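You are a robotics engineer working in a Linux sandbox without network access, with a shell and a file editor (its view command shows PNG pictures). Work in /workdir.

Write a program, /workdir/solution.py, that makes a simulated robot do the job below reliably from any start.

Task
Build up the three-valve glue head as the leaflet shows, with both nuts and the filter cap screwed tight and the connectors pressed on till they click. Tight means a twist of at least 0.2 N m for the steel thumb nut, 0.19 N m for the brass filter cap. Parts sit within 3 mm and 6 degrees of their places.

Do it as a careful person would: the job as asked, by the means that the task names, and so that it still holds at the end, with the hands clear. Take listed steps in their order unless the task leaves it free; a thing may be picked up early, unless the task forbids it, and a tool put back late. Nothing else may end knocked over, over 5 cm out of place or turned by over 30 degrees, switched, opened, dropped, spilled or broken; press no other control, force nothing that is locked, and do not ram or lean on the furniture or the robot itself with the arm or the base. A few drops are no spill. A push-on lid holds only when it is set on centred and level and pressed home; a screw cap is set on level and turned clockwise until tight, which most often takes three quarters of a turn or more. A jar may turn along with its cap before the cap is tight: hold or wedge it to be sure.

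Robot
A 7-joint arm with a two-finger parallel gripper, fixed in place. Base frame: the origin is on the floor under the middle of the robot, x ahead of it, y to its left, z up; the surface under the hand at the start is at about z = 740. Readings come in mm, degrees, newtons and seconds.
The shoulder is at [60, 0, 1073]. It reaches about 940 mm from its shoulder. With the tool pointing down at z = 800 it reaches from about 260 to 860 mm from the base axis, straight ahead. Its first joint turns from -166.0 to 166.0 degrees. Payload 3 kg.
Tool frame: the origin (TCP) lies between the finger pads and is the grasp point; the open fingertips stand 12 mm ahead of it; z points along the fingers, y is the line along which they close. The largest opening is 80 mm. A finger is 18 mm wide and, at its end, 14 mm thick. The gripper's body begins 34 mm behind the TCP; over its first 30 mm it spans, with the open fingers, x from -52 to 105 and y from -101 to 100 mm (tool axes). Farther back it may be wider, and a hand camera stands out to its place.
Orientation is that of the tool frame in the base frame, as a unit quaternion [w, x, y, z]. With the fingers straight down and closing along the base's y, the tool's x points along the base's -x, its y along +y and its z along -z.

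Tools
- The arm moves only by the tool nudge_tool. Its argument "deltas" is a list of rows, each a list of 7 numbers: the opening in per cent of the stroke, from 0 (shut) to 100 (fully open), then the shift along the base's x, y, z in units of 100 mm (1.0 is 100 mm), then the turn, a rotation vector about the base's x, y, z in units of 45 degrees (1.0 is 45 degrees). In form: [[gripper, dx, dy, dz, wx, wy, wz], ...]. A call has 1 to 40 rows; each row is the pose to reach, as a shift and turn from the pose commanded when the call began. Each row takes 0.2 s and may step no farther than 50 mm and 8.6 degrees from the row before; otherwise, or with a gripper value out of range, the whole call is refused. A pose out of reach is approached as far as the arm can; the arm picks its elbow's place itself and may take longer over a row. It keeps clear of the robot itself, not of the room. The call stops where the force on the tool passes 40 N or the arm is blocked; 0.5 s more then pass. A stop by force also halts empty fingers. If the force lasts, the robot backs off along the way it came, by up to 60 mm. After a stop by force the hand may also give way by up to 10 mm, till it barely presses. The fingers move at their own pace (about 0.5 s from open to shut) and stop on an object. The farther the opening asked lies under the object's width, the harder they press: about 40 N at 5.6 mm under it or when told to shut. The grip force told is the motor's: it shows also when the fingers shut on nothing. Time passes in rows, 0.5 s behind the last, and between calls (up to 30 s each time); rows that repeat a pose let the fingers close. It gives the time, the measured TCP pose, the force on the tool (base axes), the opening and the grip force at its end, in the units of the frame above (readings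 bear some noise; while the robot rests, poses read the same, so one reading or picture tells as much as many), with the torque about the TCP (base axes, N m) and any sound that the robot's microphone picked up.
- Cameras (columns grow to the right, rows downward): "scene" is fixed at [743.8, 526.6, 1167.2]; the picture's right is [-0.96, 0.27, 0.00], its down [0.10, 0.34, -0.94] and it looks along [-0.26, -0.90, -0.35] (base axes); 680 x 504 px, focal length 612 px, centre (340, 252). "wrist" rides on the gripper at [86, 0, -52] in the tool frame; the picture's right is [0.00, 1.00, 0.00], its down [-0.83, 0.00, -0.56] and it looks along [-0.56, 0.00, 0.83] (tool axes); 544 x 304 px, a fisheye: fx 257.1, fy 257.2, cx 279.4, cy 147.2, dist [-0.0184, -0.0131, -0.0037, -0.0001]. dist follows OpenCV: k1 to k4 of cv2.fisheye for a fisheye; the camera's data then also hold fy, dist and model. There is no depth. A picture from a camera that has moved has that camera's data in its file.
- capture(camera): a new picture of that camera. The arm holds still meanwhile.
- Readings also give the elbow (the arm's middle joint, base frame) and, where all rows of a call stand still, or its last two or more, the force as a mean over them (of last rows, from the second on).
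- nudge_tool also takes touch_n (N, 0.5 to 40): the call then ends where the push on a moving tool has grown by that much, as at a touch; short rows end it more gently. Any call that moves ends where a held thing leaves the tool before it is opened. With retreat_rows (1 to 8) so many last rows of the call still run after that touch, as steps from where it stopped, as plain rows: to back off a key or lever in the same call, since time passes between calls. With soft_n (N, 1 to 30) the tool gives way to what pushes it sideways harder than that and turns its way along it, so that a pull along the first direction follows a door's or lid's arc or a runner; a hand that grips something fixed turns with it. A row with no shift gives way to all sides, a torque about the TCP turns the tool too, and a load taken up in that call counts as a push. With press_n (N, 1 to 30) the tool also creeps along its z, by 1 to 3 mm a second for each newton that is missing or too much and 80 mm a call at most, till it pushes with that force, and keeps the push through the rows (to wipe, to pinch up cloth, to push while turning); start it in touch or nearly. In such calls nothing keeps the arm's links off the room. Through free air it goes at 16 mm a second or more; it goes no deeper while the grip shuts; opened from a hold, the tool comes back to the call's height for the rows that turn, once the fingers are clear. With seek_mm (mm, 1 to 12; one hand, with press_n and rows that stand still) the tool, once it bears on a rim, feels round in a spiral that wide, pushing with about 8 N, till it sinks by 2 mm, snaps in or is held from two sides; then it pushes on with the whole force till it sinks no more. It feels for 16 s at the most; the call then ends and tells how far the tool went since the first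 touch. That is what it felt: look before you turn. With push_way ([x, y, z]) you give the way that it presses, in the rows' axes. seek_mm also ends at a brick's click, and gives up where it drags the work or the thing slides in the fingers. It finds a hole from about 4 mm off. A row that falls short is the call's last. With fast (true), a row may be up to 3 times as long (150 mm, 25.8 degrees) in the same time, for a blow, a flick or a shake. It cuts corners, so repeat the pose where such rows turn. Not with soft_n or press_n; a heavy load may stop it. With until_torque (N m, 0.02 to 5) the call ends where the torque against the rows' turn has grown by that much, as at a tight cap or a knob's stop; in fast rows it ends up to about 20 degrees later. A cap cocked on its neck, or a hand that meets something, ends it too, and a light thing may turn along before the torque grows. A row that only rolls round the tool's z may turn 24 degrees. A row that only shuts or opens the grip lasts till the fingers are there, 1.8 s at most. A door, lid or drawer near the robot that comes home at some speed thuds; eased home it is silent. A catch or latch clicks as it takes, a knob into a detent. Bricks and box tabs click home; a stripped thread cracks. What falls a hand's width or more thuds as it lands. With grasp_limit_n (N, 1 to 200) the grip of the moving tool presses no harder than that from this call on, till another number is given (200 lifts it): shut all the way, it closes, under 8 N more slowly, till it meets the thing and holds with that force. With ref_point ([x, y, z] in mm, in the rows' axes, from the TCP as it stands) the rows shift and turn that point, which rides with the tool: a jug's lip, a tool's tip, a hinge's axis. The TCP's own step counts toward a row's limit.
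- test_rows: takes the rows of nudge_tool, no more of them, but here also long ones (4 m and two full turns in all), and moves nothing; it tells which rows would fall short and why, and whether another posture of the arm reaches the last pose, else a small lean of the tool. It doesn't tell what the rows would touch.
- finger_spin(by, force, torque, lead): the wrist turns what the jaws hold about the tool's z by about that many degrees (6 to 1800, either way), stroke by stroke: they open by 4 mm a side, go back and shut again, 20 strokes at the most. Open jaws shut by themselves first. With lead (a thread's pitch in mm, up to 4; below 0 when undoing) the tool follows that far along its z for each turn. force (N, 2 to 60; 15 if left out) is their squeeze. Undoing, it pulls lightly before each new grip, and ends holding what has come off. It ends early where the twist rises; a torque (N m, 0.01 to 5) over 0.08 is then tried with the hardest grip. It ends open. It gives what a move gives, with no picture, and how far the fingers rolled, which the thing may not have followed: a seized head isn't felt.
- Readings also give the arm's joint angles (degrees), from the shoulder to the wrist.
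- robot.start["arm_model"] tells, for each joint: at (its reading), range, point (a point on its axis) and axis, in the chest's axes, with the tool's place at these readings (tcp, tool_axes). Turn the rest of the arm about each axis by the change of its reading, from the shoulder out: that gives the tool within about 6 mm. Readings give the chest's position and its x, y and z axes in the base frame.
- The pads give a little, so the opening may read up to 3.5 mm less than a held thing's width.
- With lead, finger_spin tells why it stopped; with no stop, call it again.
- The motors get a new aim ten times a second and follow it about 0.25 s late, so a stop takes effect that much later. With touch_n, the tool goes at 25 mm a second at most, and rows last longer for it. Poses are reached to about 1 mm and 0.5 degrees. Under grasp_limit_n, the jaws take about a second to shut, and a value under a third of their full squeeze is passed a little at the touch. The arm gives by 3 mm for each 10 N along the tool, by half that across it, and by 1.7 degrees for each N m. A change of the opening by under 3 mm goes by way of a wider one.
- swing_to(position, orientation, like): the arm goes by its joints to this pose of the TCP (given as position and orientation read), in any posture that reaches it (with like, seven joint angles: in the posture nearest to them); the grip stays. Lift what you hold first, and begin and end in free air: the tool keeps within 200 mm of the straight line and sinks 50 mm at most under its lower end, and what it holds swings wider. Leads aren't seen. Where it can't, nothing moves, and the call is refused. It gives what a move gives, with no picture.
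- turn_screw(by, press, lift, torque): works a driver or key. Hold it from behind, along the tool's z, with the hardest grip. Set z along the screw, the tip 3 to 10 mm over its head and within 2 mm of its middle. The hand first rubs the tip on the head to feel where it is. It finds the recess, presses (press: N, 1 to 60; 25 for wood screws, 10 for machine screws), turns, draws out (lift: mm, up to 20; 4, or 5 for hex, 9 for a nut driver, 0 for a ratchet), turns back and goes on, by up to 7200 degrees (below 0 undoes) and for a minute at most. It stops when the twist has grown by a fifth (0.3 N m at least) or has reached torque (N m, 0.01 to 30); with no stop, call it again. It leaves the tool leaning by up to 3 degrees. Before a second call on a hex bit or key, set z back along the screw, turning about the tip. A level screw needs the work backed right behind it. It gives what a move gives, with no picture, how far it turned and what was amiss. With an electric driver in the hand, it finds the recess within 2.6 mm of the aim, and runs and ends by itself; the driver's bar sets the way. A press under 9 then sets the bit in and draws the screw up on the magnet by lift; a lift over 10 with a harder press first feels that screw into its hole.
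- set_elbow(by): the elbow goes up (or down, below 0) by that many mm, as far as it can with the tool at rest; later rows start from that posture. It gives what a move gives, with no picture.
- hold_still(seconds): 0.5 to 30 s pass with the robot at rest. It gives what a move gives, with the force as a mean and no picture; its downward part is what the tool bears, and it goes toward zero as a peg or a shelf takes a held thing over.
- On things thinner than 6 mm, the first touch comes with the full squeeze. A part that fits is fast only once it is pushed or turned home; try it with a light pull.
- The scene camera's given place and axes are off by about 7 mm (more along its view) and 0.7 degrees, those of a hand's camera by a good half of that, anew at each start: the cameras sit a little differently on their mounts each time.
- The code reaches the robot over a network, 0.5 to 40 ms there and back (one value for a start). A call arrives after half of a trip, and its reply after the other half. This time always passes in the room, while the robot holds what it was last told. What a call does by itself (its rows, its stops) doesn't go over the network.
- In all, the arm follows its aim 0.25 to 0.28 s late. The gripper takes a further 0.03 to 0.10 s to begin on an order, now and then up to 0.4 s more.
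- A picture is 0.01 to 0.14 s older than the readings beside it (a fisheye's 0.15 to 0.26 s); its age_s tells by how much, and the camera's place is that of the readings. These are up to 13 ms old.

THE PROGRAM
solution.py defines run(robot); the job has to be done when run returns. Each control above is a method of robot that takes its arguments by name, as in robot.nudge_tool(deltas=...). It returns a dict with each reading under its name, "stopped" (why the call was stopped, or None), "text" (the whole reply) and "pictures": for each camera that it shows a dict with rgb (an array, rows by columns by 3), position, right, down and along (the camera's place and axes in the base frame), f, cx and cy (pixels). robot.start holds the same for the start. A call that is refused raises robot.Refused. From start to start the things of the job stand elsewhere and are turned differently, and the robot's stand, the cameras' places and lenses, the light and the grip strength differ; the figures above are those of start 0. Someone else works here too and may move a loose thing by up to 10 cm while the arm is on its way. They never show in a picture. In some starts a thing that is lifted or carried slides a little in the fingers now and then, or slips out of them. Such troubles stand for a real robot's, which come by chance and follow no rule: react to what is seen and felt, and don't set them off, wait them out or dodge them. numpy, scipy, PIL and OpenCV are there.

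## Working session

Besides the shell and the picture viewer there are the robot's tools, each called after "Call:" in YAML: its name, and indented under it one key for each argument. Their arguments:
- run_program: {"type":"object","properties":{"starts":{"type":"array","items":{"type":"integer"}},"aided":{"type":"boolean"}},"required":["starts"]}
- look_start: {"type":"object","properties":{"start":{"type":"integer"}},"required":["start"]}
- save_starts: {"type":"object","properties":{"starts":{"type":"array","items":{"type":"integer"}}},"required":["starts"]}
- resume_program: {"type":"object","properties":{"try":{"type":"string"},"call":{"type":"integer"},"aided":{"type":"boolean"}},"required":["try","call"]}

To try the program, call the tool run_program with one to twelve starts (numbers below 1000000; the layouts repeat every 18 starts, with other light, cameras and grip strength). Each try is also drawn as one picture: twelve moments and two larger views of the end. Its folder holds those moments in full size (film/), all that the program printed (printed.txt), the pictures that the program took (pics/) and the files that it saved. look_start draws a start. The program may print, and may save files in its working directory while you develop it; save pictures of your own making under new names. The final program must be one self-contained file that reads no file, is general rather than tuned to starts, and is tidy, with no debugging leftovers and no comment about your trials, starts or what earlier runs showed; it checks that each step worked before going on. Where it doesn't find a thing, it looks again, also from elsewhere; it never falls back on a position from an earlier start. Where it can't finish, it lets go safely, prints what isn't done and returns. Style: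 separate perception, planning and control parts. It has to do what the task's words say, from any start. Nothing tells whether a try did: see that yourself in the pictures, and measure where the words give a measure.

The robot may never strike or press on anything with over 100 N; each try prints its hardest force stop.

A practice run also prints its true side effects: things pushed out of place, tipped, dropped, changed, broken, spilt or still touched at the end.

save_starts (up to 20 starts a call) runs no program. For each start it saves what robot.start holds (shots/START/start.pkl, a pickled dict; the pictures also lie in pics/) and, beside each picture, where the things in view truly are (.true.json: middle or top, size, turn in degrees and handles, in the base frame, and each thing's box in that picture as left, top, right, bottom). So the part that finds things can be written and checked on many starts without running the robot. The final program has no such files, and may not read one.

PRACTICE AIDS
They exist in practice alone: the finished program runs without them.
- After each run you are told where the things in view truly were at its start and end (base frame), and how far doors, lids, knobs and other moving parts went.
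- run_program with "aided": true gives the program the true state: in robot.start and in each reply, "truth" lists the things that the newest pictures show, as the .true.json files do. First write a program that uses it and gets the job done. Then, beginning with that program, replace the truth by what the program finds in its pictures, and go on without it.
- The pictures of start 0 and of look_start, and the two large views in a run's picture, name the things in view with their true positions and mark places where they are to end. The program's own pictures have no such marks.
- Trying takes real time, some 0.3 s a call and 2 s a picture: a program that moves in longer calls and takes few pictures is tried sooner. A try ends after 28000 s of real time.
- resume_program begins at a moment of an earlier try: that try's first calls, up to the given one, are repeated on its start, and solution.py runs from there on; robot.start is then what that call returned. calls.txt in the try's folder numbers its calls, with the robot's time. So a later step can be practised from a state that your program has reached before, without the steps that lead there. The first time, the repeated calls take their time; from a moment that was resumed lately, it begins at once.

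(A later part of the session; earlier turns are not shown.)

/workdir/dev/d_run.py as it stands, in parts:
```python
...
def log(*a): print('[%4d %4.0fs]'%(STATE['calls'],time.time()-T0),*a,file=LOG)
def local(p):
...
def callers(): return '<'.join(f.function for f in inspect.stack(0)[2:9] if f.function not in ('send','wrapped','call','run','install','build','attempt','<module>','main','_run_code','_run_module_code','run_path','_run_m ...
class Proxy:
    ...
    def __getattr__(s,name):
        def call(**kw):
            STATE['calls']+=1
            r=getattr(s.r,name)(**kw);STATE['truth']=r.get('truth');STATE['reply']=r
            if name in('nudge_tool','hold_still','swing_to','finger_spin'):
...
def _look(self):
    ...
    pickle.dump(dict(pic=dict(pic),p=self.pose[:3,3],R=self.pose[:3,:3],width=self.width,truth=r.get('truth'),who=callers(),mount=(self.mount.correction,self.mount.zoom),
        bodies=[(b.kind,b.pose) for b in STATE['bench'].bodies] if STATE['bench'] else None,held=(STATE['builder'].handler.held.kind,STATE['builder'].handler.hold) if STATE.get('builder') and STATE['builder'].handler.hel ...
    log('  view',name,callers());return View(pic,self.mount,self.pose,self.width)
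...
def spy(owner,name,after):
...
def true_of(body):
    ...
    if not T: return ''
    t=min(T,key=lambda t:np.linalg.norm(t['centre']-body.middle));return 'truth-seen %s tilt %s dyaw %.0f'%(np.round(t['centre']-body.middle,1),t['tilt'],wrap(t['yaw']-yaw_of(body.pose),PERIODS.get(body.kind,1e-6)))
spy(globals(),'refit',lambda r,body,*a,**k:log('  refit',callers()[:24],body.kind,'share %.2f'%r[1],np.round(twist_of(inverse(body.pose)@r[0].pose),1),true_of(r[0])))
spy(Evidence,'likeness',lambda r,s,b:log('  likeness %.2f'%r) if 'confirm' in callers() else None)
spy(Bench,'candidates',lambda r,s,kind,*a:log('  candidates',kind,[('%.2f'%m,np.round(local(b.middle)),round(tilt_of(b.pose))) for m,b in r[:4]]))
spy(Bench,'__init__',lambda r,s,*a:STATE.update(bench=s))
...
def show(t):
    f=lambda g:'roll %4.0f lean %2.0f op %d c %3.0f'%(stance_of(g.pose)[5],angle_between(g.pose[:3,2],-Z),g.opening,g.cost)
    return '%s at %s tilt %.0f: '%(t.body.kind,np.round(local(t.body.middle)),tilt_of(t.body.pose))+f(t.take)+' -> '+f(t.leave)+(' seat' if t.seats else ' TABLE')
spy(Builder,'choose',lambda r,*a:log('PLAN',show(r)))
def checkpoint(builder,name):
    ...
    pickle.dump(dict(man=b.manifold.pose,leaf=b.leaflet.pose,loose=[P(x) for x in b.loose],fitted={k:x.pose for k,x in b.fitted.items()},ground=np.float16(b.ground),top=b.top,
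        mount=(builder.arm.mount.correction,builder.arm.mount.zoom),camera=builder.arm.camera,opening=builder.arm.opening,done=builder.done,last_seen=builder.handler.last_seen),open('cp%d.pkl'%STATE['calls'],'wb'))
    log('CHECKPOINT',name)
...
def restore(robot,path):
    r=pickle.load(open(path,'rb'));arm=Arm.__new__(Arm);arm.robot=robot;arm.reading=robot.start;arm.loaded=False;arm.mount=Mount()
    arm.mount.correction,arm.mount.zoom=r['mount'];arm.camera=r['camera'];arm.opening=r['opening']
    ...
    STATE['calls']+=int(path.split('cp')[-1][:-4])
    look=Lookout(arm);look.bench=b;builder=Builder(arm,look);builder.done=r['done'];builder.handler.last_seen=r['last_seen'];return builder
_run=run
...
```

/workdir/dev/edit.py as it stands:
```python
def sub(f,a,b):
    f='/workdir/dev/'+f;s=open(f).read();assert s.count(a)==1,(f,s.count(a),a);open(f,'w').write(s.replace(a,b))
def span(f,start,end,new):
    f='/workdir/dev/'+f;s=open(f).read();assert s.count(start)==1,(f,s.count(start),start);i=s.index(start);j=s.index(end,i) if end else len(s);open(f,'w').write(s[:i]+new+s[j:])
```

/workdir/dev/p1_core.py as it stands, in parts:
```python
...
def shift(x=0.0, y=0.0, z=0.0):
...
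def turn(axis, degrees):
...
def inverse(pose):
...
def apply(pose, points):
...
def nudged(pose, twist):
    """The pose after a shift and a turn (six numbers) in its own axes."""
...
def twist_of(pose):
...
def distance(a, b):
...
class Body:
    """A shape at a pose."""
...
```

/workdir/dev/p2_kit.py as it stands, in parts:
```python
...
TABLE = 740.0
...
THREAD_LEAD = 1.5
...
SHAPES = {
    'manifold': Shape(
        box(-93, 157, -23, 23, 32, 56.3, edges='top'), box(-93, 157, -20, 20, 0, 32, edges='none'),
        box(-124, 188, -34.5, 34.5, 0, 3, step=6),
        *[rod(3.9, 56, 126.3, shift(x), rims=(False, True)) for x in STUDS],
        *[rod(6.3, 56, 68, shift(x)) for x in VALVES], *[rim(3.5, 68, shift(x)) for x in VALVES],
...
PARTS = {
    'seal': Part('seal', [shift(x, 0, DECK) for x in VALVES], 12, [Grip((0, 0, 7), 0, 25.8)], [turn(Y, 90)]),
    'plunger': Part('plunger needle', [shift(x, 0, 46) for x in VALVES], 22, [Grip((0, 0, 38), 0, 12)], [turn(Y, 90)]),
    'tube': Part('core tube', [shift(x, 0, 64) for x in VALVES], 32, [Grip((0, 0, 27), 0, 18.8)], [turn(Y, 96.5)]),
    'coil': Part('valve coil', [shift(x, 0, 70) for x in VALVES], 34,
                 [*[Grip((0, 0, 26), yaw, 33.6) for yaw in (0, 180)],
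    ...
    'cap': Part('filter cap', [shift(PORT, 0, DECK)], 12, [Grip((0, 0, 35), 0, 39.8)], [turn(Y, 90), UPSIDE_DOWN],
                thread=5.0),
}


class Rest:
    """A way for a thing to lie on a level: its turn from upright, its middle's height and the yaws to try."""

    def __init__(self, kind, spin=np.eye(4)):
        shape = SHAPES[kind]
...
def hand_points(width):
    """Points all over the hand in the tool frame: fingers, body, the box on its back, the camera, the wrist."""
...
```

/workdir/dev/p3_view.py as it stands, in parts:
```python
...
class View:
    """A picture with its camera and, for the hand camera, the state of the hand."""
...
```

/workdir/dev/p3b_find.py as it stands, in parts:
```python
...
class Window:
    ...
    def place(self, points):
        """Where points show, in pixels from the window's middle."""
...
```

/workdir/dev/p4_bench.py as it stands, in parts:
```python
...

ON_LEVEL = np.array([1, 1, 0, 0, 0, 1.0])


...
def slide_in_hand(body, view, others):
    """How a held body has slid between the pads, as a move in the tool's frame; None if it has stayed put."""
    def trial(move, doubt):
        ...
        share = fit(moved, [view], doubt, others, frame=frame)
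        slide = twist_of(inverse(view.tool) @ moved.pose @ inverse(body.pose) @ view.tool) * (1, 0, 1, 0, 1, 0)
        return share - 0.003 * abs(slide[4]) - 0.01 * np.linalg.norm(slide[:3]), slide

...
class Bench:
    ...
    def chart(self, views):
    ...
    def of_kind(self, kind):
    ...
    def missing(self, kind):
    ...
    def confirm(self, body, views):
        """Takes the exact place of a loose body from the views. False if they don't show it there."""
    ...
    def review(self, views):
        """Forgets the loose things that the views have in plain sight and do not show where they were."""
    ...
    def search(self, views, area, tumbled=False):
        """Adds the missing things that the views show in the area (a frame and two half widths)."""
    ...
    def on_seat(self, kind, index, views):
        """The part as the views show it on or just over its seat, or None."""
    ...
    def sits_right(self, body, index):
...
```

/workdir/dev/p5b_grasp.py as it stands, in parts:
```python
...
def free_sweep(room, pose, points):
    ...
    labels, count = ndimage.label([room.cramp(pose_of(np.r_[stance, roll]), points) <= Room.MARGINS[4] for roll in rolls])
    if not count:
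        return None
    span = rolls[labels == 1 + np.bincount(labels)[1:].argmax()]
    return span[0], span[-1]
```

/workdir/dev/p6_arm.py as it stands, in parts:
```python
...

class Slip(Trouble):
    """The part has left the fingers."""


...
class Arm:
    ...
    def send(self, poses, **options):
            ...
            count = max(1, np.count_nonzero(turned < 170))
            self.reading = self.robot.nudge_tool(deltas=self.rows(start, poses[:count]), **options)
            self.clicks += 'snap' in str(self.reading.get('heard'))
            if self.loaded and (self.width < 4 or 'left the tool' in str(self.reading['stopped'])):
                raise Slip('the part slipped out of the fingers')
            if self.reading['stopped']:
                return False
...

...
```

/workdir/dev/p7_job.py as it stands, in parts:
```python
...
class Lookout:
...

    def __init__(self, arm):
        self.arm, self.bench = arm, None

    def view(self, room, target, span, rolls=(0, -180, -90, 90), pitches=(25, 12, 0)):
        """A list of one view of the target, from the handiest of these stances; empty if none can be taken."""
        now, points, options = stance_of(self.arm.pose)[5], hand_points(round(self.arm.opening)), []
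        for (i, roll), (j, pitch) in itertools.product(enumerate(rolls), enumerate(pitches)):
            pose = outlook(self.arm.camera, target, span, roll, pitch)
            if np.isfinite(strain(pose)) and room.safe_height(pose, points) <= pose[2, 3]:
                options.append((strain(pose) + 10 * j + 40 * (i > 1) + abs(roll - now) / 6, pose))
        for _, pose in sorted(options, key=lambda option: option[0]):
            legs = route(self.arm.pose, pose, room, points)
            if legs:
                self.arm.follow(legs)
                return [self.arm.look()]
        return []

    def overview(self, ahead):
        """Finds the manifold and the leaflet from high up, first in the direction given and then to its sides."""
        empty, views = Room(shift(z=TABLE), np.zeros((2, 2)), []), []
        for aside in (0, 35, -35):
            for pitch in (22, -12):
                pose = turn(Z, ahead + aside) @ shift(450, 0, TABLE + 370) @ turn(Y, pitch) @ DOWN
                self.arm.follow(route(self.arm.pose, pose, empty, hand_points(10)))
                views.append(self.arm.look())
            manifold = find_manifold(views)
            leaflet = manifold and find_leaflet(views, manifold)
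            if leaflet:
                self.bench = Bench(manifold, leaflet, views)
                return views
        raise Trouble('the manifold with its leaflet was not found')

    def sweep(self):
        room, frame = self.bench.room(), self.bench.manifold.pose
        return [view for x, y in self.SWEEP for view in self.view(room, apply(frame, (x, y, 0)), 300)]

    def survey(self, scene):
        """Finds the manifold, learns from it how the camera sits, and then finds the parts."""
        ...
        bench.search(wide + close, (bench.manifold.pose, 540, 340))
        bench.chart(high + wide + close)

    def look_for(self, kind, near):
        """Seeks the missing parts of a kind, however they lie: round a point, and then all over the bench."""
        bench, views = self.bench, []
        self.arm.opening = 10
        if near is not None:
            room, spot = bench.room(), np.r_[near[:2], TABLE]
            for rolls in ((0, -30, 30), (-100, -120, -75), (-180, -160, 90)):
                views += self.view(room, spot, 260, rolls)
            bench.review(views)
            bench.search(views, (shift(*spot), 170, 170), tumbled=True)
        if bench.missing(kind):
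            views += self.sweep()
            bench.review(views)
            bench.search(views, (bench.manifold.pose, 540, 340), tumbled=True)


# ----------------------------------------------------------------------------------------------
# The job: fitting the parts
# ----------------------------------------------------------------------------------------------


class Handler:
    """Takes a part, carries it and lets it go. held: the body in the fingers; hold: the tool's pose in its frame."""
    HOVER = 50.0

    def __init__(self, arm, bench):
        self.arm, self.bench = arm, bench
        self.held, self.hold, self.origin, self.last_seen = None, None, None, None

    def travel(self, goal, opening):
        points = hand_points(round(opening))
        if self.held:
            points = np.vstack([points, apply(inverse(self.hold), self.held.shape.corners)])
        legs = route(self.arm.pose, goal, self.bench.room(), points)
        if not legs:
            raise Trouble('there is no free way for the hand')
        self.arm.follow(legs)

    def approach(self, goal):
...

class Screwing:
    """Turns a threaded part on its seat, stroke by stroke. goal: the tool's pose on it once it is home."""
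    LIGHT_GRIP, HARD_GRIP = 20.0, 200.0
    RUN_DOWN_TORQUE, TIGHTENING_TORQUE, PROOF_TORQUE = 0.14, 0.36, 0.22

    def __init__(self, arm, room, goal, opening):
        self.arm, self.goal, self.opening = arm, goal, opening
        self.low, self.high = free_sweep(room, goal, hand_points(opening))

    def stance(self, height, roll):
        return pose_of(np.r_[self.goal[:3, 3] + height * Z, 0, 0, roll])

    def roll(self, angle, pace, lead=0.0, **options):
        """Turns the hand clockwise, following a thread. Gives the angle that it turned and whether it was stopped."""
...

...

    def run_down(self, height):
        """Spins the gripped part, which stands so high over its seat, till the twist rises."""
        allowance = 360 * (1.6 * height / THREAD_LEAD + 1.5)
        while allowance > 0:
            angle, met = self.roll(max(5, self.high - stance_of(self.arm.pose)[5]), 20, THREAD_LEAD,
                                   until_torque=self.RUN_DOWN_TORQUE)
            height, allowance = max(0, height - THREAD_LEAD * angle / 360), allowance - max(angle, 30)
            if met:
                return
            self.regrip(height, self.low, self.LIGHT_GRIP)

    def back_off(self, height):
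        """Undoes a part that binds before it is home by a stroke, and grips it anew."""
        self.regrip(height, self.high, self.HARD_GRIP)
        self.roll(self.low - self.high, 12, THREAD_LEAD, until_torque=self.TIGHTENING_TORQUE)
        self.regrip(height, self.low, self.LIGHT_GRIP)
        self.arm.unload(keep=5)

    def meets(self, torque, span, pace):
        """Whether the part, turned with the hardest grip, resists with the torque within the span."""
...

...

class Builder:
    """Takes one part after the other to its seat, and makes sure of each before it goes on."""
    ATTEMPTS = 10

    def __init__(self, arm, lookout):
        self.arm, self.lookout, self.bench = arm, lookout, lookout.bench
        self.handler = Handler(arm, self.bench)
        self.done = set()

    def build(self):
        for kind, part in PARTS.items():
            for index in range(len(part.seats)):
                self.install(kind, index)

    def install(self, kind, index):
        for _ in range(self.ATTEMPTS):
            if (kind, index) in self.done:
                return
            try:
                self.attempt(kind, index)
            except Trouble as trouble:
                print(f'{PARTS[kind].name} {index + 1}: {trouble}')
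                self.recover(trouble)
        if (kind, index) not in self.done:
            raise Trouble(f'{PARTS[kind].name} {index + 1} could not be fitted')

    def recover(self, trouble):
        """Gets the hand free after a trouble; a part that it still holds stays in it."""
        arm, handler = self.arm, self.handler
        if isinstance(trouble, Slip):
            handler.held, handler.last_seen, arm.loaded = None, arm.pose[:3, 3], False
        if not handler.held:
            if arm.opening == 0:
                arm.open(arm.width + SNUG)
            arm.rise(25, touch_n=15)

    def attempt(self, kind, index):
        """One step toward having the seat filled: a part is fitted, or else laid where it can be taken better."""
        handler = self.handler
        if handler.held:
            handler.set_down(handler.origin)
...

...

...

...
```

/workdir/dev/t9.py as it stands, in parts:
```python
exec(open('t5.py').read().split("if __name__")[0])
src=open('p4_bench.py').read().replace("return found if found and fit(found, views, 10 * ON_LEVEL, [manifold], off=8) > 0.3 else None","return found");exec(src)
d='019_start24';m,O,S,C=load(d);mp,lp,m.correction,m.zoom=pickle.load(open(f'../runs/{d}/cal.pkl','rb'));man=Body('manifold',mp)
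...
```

```bash
cd /workdir/dev; python3 - <<'E'
from edit import *
span('p7_job.py',"    def __init__(self, arm):\n        self.arm, self.bench = arm, None","    def overview(",'''    def __init__(self, arm):
        self.arm, self.bench = arm, None
        self.spreads = itertools.cycle((1.0, 1.4, 1.2))

    def view(self, room, target, span, rolls=(0, -180, -90, 90), pitches=(25, 12, 0, -15)):
        """A list of one view of the target, from the handiest of these stances; empty if none can be taken."""
        self.arm.opening = 10
        now, points, options = stance_of(self.arm.pose)[5], hand_points(round(self.arm.width)), []
        for (i, roll), (j, pitch) in itertools.product(enumerate(rolls), enumerate(pitches)):
            pose = outlook(self.arm.camera, target, span, roll, pitch)
            if np.isfinite(strain(pose)) and room.safe_height(pose, points) <= pose[2, 3]:
                options.append((strain(pose) + 10 * j + 40 * (i > 1) + abs(roll - now) / 6, pose))
        for _, pose in sorted(options, key=lambda option: option[0]):
            legs = route(self.arm.pose, pose, room, points)
            if legs and self.arm.reaches(legs):
                self.arm.follow(legs)
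                return [self.arm.look()]
        return []

    def circle(self, target, span):
        """Views of the target from three sides."""
        room, sides = self.bench.room(), [(0, -30, 30), (-100, -120, -75), (-180, -160, 90)]
        order = 1 if stance_of(self.arm.pose)[5] > -90 else -1
        return [view for rolls in sides[::order] for view in self.view(room, target, span, rolls)]

    def sweep(self):
        """Views all over the bench, from other places than the last time."""
        room, frame, spread = self.bench.room(), self.bench.manifold.pose, next(self.spreads)
        return [view for spot in self.SWEEP for view in self.view(room, apply(frame, spread * np.r_[spot, 0]), 300)]

''')
span('p7_job.py',"    def sweep(self):\n        room, frame = self","    def survey(","")
span('p7_job.py',"        bench.chart(high + wide + close)\n","class Screwing:",'''        bench.chart(high + wide + close)
        for kind in bench.SEARCH_ORDER:
            self.follow_up(kind)

    def examine(self, near):
        """Takes stock anew round a point."""
        spot = np.r_[near[:2], TABLE]
        views = self.circle(spot, 260)
        self.bench.review(views)
        self.bench.search(views, (shift(*spot), 170, 170), tumbled=True)

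    def follow_up(self, kind):
        """Has a closer look at the places where a missing thing of the kind may be."""
        examined = []
        for spot in self.bench.suspects.pop(kind, []):
            if self.bench.missing(kind) and len(examined) < 3 and all(np.linalg.norm(spot - e) > 70 for e in examined):
                examined.append(spot)
                self.examine(spot)
        self.bench.suspects.pop(kind, None)

    def look_for(self, kind, near):
        """Seeks the missing parts of a kind, however they lie: round a point, and then all over the bench."""
        bench = self.bench
        if near is not None:
            self.examine(near)
            self.follow_up(kind)
        if bench.missing(kind):
            views = self.sweep()
            bench.review(views)
            bench.search(views, (bench.manifold.pose, 640, 440), tumbled=True)
            for sought in ['rack'] * (kind == 'plunger') + [kind]:
                self.follow_up(sought)


# ----------------------------------------------------------------------------------------------
# The job: fitting the parts
# ----------------------------------------------------------------------------------------------


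class Handler:
    """Takes a part, carries it and lets it go.

    held: the kind of part in the fingers. hold: the tool's pose in its frame. last_seen: where a part got out of sight.
    barred: tool poses that the arm has proved unable to get to.
    """
    HOVER = 50.0

    def __init__(self, arm, bench):
        self.arm, self.bench = arm, bench
        self.held, self.hold, self.grip, self.last_seen = None, None, None, None
        self.barred = []

    def in_hand(self):
        return Body(self.held, self.arm.pose @ inverse(self.hold))

    def travel(self, grasp, height):
        """Goes to a height over the grasp, if the arm can get to the grasp itself."""
        points = hand_points(round(grasp.opening))
        if self.held:
            points = np.vstack([points, apply(inverse(self.hold), SHAPES[self.held].corners)])
        legs = route(self.arm.pose, shift(z=height) @ grasp.pose, self.bench.room(), points)
        if not (legs and self.arm.reaches([*legs, [grasp.pose]])):
            self.barred.append(grasp.pose)
            raise OutOfReach('the hand cannot get there')
        self.arm.follow(legs)

    def approach(self, goal):
        """Goes down to a pose, feeling for what may be in the way. True if it got there."""
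        arm, over = self.arm, shift(z=5) @ goal
        rows = paced([arm.pose, shift(z=30) @ goal, over], 10) + [over]
        if arm.send(rows, touch_n=8) and arm.move(goal, 3, rest=1, touch_n=8):
            arm.settle(goal, 0.6)
        else:
            arm.unload()
        return arm.pose[2, 3] < goal[2, 3] + 2.5

    def lose_sight(self, body, why):
        self.bench.loose.remove(body)
        self.last_seen = body.middle
        raise Trouble(why)

    def take(self, transfer):
        """Looks at the part from over it, and grips it where it then is."""
        arm, body, grasp = self.arm, transfer.body, transfer.take
        self.travel(grasp, self.HOVER)
        arm.open(grasp.opening)
        before = body.pose
        if not self.bench.confirm(body, [arm.look()]):
            self.lose_sight(body, 'it is no longer where it was')
        if np.linalg.norm(gap(before, body.pose), axis=1).max() > 8:
            raise Trouble('it stands otherwise than it seemed from afar')
        if not self.approach(body.pose @ inverse(before) @ grasp.pose):
            self.lose_sight(body, 'the fingers met something on their way down')
        arm.squeeze(PARTS[body.kind].squeeze)
        if not -3.5 < arm.width - transfer.grip.width < 1.5:
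            self.lose_sight(body, f'the fingers closed to {arm.width:.1f} mm')
        stray = twist_of(inverse(body.pose @ transfer.hold) @ arm.pose) * BETWEEN_PADS
        self.held, self.hold, self.grip, arm.loaded = body.kind, nudged(transfer.hold, stray), transfer.grip, True
        self.bench.loose.remove(body)

    def check_hold(self, view):
        slide = slide_in_hand(self.in_hand(), view, self.bench.bodies)
        if slide is not None:
            self.hold = self.hold @ inverse(slide)
            raise Trouble('it has slid in the fingers')

    def set_down(self, grasp):
        """Puts the part on the table; how it then lies has to be seen."""
        if grasp.pose is None:
            raise Trouble('there is no place to put it down')
        self.travel(grasp, 30)
        self.approach(grasp.pose)
        self.let_go(grasp.opening)

    def disown(self):
        """From here on, the part is not counted as being in the fingers."""
        self.held, self.last_seen, self.arm.loaded = None, self.arm.pose[:3, 3], False

    def let_go(self, opening):
        self.disown()
        self.arm.unload()
        self.arm.open(opening)
        self.arm.rise(self.HOVER, rest=1)

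    def withdraw(self):
        """Opens the fingers where they are shut and lifts the hand clear of all parts."""
        arm = self.arm
        if arm.opening == 0:
            arm.unload()
            arm.open(arm.width + SNUG)
        if arm.pose[2, 3] < TABLE + 185:
            arm.rise(TABLE + 190 - arm.pose[2, 3], rest=1)


''')
span('p7_job.py',"class Screwing:","    def stance(",'''class Screwing:
    """Turns a threaded part on its seat, stroke by stroke, between the rolls low and high."""
    LIGHT_GRIP, HARD_GRIP = 20.0, 200.0
    RUN_DOWN_TORQUE, TIGHTENING_TORQUE, PROOF_TORQUE = 0.14, 0.36, 0.22

    def __init__(self, arm, room, seat, grip):
        self.arm, self.opening = arm, round(grip.width + SNUG)
        self.goal = seat @ grip.frame @ DOWN @ shift(z=-BITE)
        self.low, self.high = free_sweep(room, self.goal, hand_points(self.opening))
        if self.high - self.low < 30:
            raise Trouble('the hand has no room to turn it')

''')
sub('p5b_grasp.py',"    if not count:\n        return None\n","    if not count:\n        return 0.0, 0.0\n")
span('p7_job.py',"    def run_down(","    def meets(",'''    def run_down(self, height):
        """Spins the part, which stands so high over its seat, till the twist rises."""
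        allowance = 360 * (1.6 * height / THREAD_LEAD + 1.5)
        self.regrip(height, self.low, self.LIGHT_GRIP)
        self.arm.unload(keep=4)
        while allowance > 0:
            angle, met = self.roll(self.high - self.low, 20, THREAD_LEAD, until_torque=self.RUN_DOWN_TORQUE)
            height, allowance = max(0, height - THREAD_LEAD * angle / 360), allowance - max(angle, 30)
            if met:
                return
            self.regrip(height, self.low, self.LIGHT_GRIP)

    def back_off(self, height):
        """Undoes a part that binds before it is home by a stroke."""
        self.regrip(height, self.high, self.HARD_GRIP)
        self.roll(self.low - self.high, 12, THREAD_LEAD, until_torque=self.TIGHTENING_TORQUE)

''')
span('p7_job.py',"class Builder:",None,'''class Builder:
    """Takes one part after the other to its seat, and makes sure of each before it goes on."""
    SETBACKS, TRIES_PER_GRIP = 12, 4

    def __init__(self, arm, lookout):
        self.arm, self.lookout, self.bench = arm, lookout, lookout.bench
        self.handler = Handler(arm, self.bench)
        self.tries = 0

    def build(self):
        for kind, index in STEPS:
            self.install(kind, index)

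    def install(self, kind, index):
        handler, patience, troubled = self.handler, self.SETBACKS, False
        handler.barred, handler.last_seen = [], None
        while (kind, index) not in self.bench.fitted:
            if patience <= 0:
                raise Trouble(f'{name_of(kind, index)} could not be fitted')
            try:
                if troubled and not handler.held:
                    handler.withdraw()
                troubled = False
                self.attempt(kind, index)
                patience -= 1
            except OutOfReach:
                patience -= 0.2
            except Trouble as trouble:
                print(f'{name_of(kind, index)}: {trouble}')
                troubled, patience = True, patience - 1
                if isinstance(trouble, Slip):
                    handler.disown()

    def attempt(self, kind, index):
        """One step toward having the seat filled: a part is fitted, or else laid where it can be taken better."""
        handler, seat = self.handler, self.bench.seat(kind, index)
        if not handler.held:
            if self.bench.missing(kind):
                self.seek(kind, index)
            if (kind, index) in self.bench.fitted:
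                return
            handler.take(self.choose(kind, index))
            self.tries = 0
            if PARTS[kind].thread and distance(handler.in_hand().pose, seat) < PARTS[kind].thread - 0.5:
                return self.screw(kind, index)
        planner = Planner(self.bench, handler.in_hand(), seat, handler.barred)
        grasp = planner.seating(handler.hold, handler.grip, stance_of(self.arm.pose)[5])
        if grasp.cost < np.inf and self.tries < self.TRIES_PER_GRIP:
            self.seat(kind, index, grasp)
        else:
            handler.set_down(planner.laying(handler.hold, handler.grip))

    def seek(self, kind, index):
        """Finds a part that is unaccounted for. One that was lost near its seat may have fallen onto it."""
        near, seat = self.handler.last_seen, self.bench.seat(kind, index)[:3, 3]
        self.handler.last_seen = None
        if near is not None and np.hypot(*(near - seat)[:2]) < 45:
            body = self.bench.on_seat(kind, index, self.lookout.circle(seat, 200))
            if body and self.bench.sits_right(body, index) and not (PARTS[kind].thread or kind == 'connector'):
                self.bench.enter(body, index)
            elif body:
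                self.bench.loose.append(body)
        if self.bench.missing(kind):
            self.lookout.look_for(kind, near)

    def choose(self, kind, index):
        """The best transfer for any loose part of the kind; one that is in the way at the seat goes first."""
        seat, bodies = self.bench.seat(kind, index), self.bench.of_kind(kind)
        bodies = [body for body in bodies if distance(body.pose, seat) < 30] or bodies
        plans = [Planner(self.bench, body, seat, self.handler.barred).plan() for body in bodies]
        best = min([Transfer(), *plans], key=lambda plan: plan.cost)
        if best.body is None:
            self.handler.barred = []
            if bodies:
                self.handler.lose_sight(bodies[0], 'the hand cannot get at it as it seems to lie')
            raise Trouble('none is in sight')
        return best

    def seat(self, kind, index, grasp):
        """Puts the held part on its seat, makes it fast, lets go and looks at it."""
        arm, handler, bench, part = self.arm, self.handler, self.bench, PARTS[kind]
        handler.travel(grasp, part.mouth + 15)
        self.tries += 1
        view, planned = arm.look(), bench.seat(kind, index)
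        handler.check_hold(view)
        if kind == 'connector':
            bench.locate_coil(index, view, handler.in_hand())
        goal = bench.seat(kind, index) @ inverse(planned) @ grasp.pose
        if not self.insert(kind, goal):
            arm.unload()
            arm.move(shift(z=part.mouth + 15) @ goal, 5)
            raise Trouble('it does not go onto its seat')
        if part.thread:
            return self.screw(kind, index)
        handler.let_go(grasp.opening)
        body = self.inspect(kind, index)
        if kind != 'connector' and not bench.sits_right(body, index):
            bench.loose.append(body)
            raise Trouble('it does not sit right')
        bench.enter(body, index)

    def insert(self, kind, goal):
        """Lowers the part onto its seat, feeling round for the way in if it catches. True if it went home."""
        arm, part, clicks = self.arm, PARTS[kind], self.arm.clicks
        over = shift(z=part.mouth + 2.5) @ goal
        if not arm.move(over, 4, rest=1, touch_n=8):
            return False
        arm.settle(over)
        if kind == 'connector':
            arm.move(goal, 2, touch_n=3)
            if arm.pose[2, 3] < goal[2, 3] + part.mouth + 1:
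                arm.send([arm.pose] * 2, press_n=30, seek_mm=3)
            return arm.clicks > clicks
        rest = shift(z=part.thread) @ goal
        arm.send(paced([arm.pose, shift(z=4) @ rest], 4) + paced([shift(z=4) @ rest, shift(z=-3) @ rest], 1.5), touch_n=8)
        if arm.pose[2, 3] > rest[2, 3] + 2.4:
            arm.send([arm.pose] * 2, press_n=10, seek_mm=4, push_way=[0, 0, -1])
        return arm.pose[2, 3] < rest[2, 3] + 2.4

    def screw(self, kind, index):
        """Runs the part that stands on its thread down, looks that it is home, and tightens it."""
        handler, bench, seat = self.handler, self.bench, self.bench.seat(kind, index)
        height = np.clip(handler.in_hand().place[2] - seat[2, 3], 0, PARTS[kind].thread)
        handler.disown()
        screwing = Screwing(self.arm, bench.room(), seat, handler.grip)
        screwing.run_down(height)
        handler.let_go(screwing.opening)
        body = self.inspect(kind, index)
        bench.loose.append(body)
        height = max(0.0, body.place[2] - seat[2, 3])
        grasp = Grasp(screwing.stance(height, screwing.low), screwing.opening)
        handler.travel(grasp, handler.HOVER)
        self.arm.open(grasp.opening)
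        if not handler.approach(grasp.pose):
            handler.lose_sight(body, 'the fingers met something on their way down')
        if height > 1.5:
            screwing.back_off(height)
            raise Trouble('it binds before it is home')
        if not screwing.tighten():
            print(f'{name_of(kind, index)}: the pads slip before it is proved tight')
        handler.let_go(screwing.opening)
        bench.loose.remove(body)
        bench.enter(body, index)

    def inspect(self, kind, index):
        """The part as it is seen at its seat. One that looks amiss is looked at from other sides too."""
        bench, views = self.bench, [self.arm.look()]
        body = bench.on_seat(kind, index, views)
        if not (body and bench.sits_right(body, index)):
            body = bench.on_seat(kind, index, views + self.lookout.circle(bench.seat(kind, index)[:3, 3], 200))
        if not body:
            raise Trouble('it is not to be seen on its seat')
        return body

    def finish(self):
        """Puts down what the hand may still hold, and takes the hand clear."""
        handler = self.handler
        if handler.held:
            planner = Planner(self.bench, handler.in_hand(), np.eye(4), [])
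            handler.set_down(planner.laying(handler.hold, handler.grip))
        handler.withdraw()
        self.arm.rise(80)


def run(robot):
    arm = Arm(robot)
    lookout, builder = Lookout(arm), None
    try:
        lookout.survey(View(robot.start['pictures']['scene']))
        builder = Builder(arm, lookout)
        builder.build()
    except Trouble as trouble:
        print(f'Giving up: {trouble}.')
    try:
        if builder:
            builder.finish()
    except Trouble as trouble:
        print(f'The hand could not be taken clear: {trouble}.')
    left = [name_of(*step) for step in STEPS if not builder or step not in builder.bench.fitted]
    print(f'Not fitted: {", ".join(left)}.' if left else 'The glue head is built up.')
''')
sub('p2_kit.py',"""                thread=5.0),
}
""","""                thread=5.0),
}
STEPS = [(kind, index) for kind, part in PARTS.items() for index in range(len(part.seats))]


def name_of(kind, index):
    return PARTS[kind].name + f' {index + 1}' * (len(PARTS[kind].seats) > 1)
""")
sub('p4_bench.py',"ON_LEVEL = np.array([1, 1, 0, 0, 0, 1.0])\n","# Which of the six numbers of a twist are free for a thing on a level, and for one between the pads (tool frame).\nON_LEVEL = np.array([1, 1, 0, 0, 0, 1.0])\nBETWEEN_PADS = np.array([1, 0, 1, 0, 1, 0.0])\n")
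sub('p4_bench.py'," * (1, 0, 1, 0, 1, 0)"," * BETWEEN_PADS")
sub('p6_arm.py','''class Slip(Trouble):''','''class OutOfReach(Trouble):
    """The arm cannot get to a pose; nothing has moved."""


class Slip(Trouble):''')
sub('p6_arm.py',"""            self.reading = self.robot.nudge_tool(deltas=self.rows(start, poses[:count]), **options)
""","""            try:
                self.reading = self.robot.nudge_tool(deltas=self.rows(start, poses[:count]), **options)
            except self.robot.Refused as refusal:
                raise Trouble(f'a move was refused ({refusal})') from refusal
""")
# dev wrapper
sub('d_run.py',"builder.handler.held.kind","builder.handler.held") if False else None
s=open('d_run.py').read()
s=s.replace("STATE['builder'].handler.held.kind","STATE['builder'].handler.held").replace("done=builder.done,","held=(builder.handler.held,builder.handler.hold,builder.handler.held and PARTS[builder.handler.held].grips.index(builder.handler.grip)),")
s=s.replace("builder.done=r['done'];","b.suspects={};builder.handler.held,builder.handler.hold,g=r.get('held',(None,None,None));builder.handler.grip=builder.handler.held and PARTS[builder.handler.held].grips[g];arm.loaded=bool(builder.handler.held);")
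s=s.replace("arm.loaded=False;","arm.loaded=False;arm.clicks=0;").replace("(' seat' if t.seats else ' TABLE')","(' seat' if t.leave.cost<200 else ' TABLE')")
s=s.replace("""    t=min(T,key=lambda t:np.linalg.norm(t['centre']-body.middle));""","""    t=min(T,key=lambda t:np.linalg.norm(t['centre']-body.middle))
    if np.linalg.norm(t['centre']-body.middle)>45: return '(no truth near)'
    """)
s=s.replace("spy(Evidence,'likeness',lambda r,s,b:log('  likeness %.2f'%r) if 'confirm' in callers() else None)\n","""MERITS=[]
spy(Evidence,'merit',lambda r,s,b,share:MERITS.append('%.2f(%.2f)'%(r,share)) if 'confirm' in callers() else None)
spy(Bench,'confirm',lambda r,s,b,v:(log('  confirm',callers()[:20],b.kind,np.round(local(b.middle)),r,*MERITS,true_of(b)),MERITS.clear()))
spy(globals(),'slide_in_hand',lambda r,b,v,o:log('  slide',b.kind,r if r is None else np.round(twist_of(r),1),true_of(b)))
spy(Arm,'reaches',lambda r,*a:r or log('  UNREACHABLE',callers()[:30],np.round(stance_of(a[1][-1][-1])),'strain %.0f'%strain(a[1][-1][-1]),STATE['reply']['text'][:400].replace('\\n',' / ')))
""")
s=s.replace("STATE['truth']=r.get('truth');","STATE['truth']=r.get('truth') or STATE.get('truth');")
open('d_run.py','w').write(s)
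E
cat > /workdir/solution.py <<'E'
exec(open('/workdir/dev/d_head.py').read())
def run(robot):
    arm=Arm(robot);p=arm.pose
    poses=[p@turn(Z,-a) for a in range(25,201,25)]
    print(stance_of(p),robot.start['joint angles'])
    print(robot.test_rows(deltas=arm.rows(p,poses)))
    arm.move(pose_of(np.r_[p[:3,3],0,0,100]));p=arm.pose
    poses=[p@turn(Z,-a) for a in range(25,281,25)]
    print(robot.test_rows(deltas=arm.rows(p,poses)))
    poses=[p@turn(Z,-a) for a in range(8,281,8)]
    try: r=robot.nudge_tool(deltas=arm.rows(p,poses));print(r['text'][:600]);arm.reading=r
    except robot.Refused as e: print('refused',e)
    for d,lean,az in ((860,30,0),(875,40,0),(883,45,0),(887,47,0),(893,47,0),(880,45,25),(880,45,40),(870,45,40)):
        g=shift(60+d,0,853)@turn(Z,az)@turn(Y,-lean)@turn(Z,180)@DOWN
        legs=route(arm.pose,g,Room(shift(z=TABLE),np.zeros((2,2)),[]),hand_points(10));g=shift(z=-100)@g
        print(d,lean,az,'stretch %.0f'%np.linalg.norm(wrist_of(g)-SHOULDER),strain(g),bool(legs))
        if legs:
            poses=paced([arm.pose,*itertools.chain(*legs),g],80,25)
            print('    ',robot.test_rows(deltas=arm.rows(arm.pose,poses))['text'][:330])
E
```

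```text
(no output)
```

Call:
run_program:
  starts: [0]
  aided: true

```text
start 0: the program ran to its end; ended at 11 s after 10 calls; force stops 0; side effects: none; picture: runs/024_start0/film.png
truly, at the start (base frame, mm): small blue seal middle [692.0, -70.0, 744.0], turned 132.0 degrees; plunger needle middle [780.0, -203.0, 769.0], turned -127.0 degrees; core tube middle [529.0, -101.0, 766.0], turned 118.0 degrees; black valve coil middle [258.0, -564.0, 757.0], turned 138.0 degrees; small blue seal middle [612.0, -310.0, 744.0], turned -180.0 degrees; plunger needle middle [752.0, -239.0, 769.0], turned -127.0 degrees; core tube middle [684.0, -208.0, 766.0], turned 31.0 degrees; black valve coil middle [283.0, -696.0, 757.0], turned 52.0 degrees; small blue seal middle [742.0, -37.0, 744.0], turned 156.0 degrees; plunger needle middle [725.0, -274.0, 769.0], turned -127.0 degrees; core tube middle [422.0, -202.0, 766.0], turned -174.0 degrees; black valve coil middle [100.0, -513.0, 757.0], turned 112.0 degrees; red clamp bar middle [615.0, -411.0, 745.0], turned -141.0 degrees; short filter screen middle [409.0, -290.0, 763.0], turned -26.0 degrees; grey connector middle [443.0, -589.0, 752.0], turned 120.0 degrees; grey connector middle [207.0, -543.0, 752.0], turned -24.0 degrees
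truly, at the end (base frame, mm): small blue seal middle [692.0, -70.0, 744.0], turned 132.0 degrees; plunger needle middle [780.0, -203.0, 769.0], turned -127.0 degrees; core tube middle [529.0, -101.0, 766.0], turned 118.0 degrees; black valve coil middle [258.0, -564.0, 757.0], turned 138.0 degrees; small blue seal middle [612.0, -310.0, 744.0], turned -180.0 degrees; plunger needle middle [752.0, -239.0, 769.0], turned -127.0 degrees; core tube middle [684.0, -208.0, 766.0], turned 31.0 degrees; black valve coil middle [283.0, -696.0, 757.0], turned 52.0 degrees; small blue seal middle [742.0, -37.0, 744.0], turned 156.0 degrees; plunger needle middle [725.0, -274.0, 769.0], turned -127.0 degrees; core tube middle [422.0, -202.0, 766.0], turned -174.0 degrees; black valve coil middle [100.0, -513.0, 757.0], turned 112.0 degrees; red clamp bar middle [615.0, -411.0, 745.0], turned -141.0 degrees; short filter screen middle [409.0, -290.0, 763.0], turned -26.0 degrees; grey connector middle [443.0, -589.0, 752.0], turned 120.0 degrees; grey connector middle [207.0, -543.0, 752.0], turned -24.0 degrees
: 0, 'foot_top_z': [744.0, 794.0]}, {'name': 'core tube', 'centre': [684.0, -208.0, 766.0], 'size': [28.0, 28.0, 51.0], 'yaw': 31.0, 'tilt': 0, 'foot_top_z': [740.0, 791.0]}, {'name': 'black valve coil', 'centre': [283.0, -696.0, 757.0], 'size': [34.0, 60.0, 34.0], 'yaw': 52.0, 'tilt': 0, 'foot_top_z': [740.0, 774.0]}, {'name': 'small blue seal', 'centre': [742.0, -37.0, 744.0], 'size': [26.0, 26.0, 8.0], 'yaw': 156.0, 'tilt': 0, 'foot_top_z': [740.0, 748.0]}, {'name': 'plunger needle', 'centre': [725.0, -274.0, 769.0], 'size': [12.0, 12.0, 50.0], 'yaw': -127.0, 'tilt': 0, 'foot_top_z': [744.0, 794.0]}, {'name': 'core tube', 'centre': [422.0, -202.0, 766.0], 'size': [28.0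, 28.0, 51.0], 'yaw': -174.0, 'tilt': 0, 'foot_top_z': [740.0, 791.0]}, {'name': 'black valve coil', 'centre': [100.0, -513.0, 757.0], 'size': [34.0, 60.0, 34.0], 'yaw': 112.0, 'tilt': 0, 'foot_top_z': [740.0, 774.0]}, {'name': 'red clamp bar', 'centre': [615.0, -411.0, 745.0], 'size': [158.0, 24.0, 10.0], 'yaw': -141.0, 'tilt': 0, 'foot_top_z': [740.0, 750.0]}, {'name': 'short filter screen', 'centre': [409.0, -290.0, 763.0], 'size': [22.0, 22.0, 46.0], 'yaw': -26.0, 'tilt': 0, 'foot_top_z': [740.0, 786.0]}, {'name': 'grey connector', 'centre': [443.0, -589.0, 752.0], 'size': [22.0, 32.0, 24.0], 'yaw': 120.0, 'tilt': 0, 'foot_top_z': [740.0, 764.0]}, {'name': 'grey connector', 'centre': [207.0, -543.0, 752.0], 'size': [22.0, 32.0, 24.0], 'yaw': -24.0, 'tilt': 0, 'foot_top_z': [740.0, 764.0]}], 'pictures': {}}
t: 11.0
position: [548.5, -66.3, 1144.1]
orientation: [0.004, 0.998, -0.065, 0.0]
wrist_force: [1.0, -0.2, -0.9]
torque: [0.04, -0.05, 0.0]
width: 80.0
finger_force: 0.0
joint angles: [9.7, -12.5, -15.9, 121.1, -4.1, 70.9, -177.1]
elbow: [74.8, -22.6, 1398.8]
joints allow a turn about the tool's z of: [300.0, -30.0]
chest position: [-0.1, 0.0, 1073.1]
chest axes: [[1.0, 0.0, 0.0], [0.0, 1.0, 0.0], [0.0, 0.0, 1.0]]
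860 30 0 stretch 705 12.462887900919668 True
     every row is in reach
875 40 0 stretch 709 22.12779937291602 True
     every row is in reach
883 45 0 stretch 714 37.840814859444635 True
     every row is in reach
887 47 0 stretch 718 inf True
     every row is in reach
893 47 0 stretch 724 inf True
     would fall short: row 8 (row 8: the arm is stretched; short by 6.0 mm and 0.0 degrees; no clear posture reaches the last pose from here)
880 45 25 stretch 715 70.70056558360659 True
     every row is in reach
880 45 40 stretch 726 inf False
870 45 40 stretch 717 inf False
```

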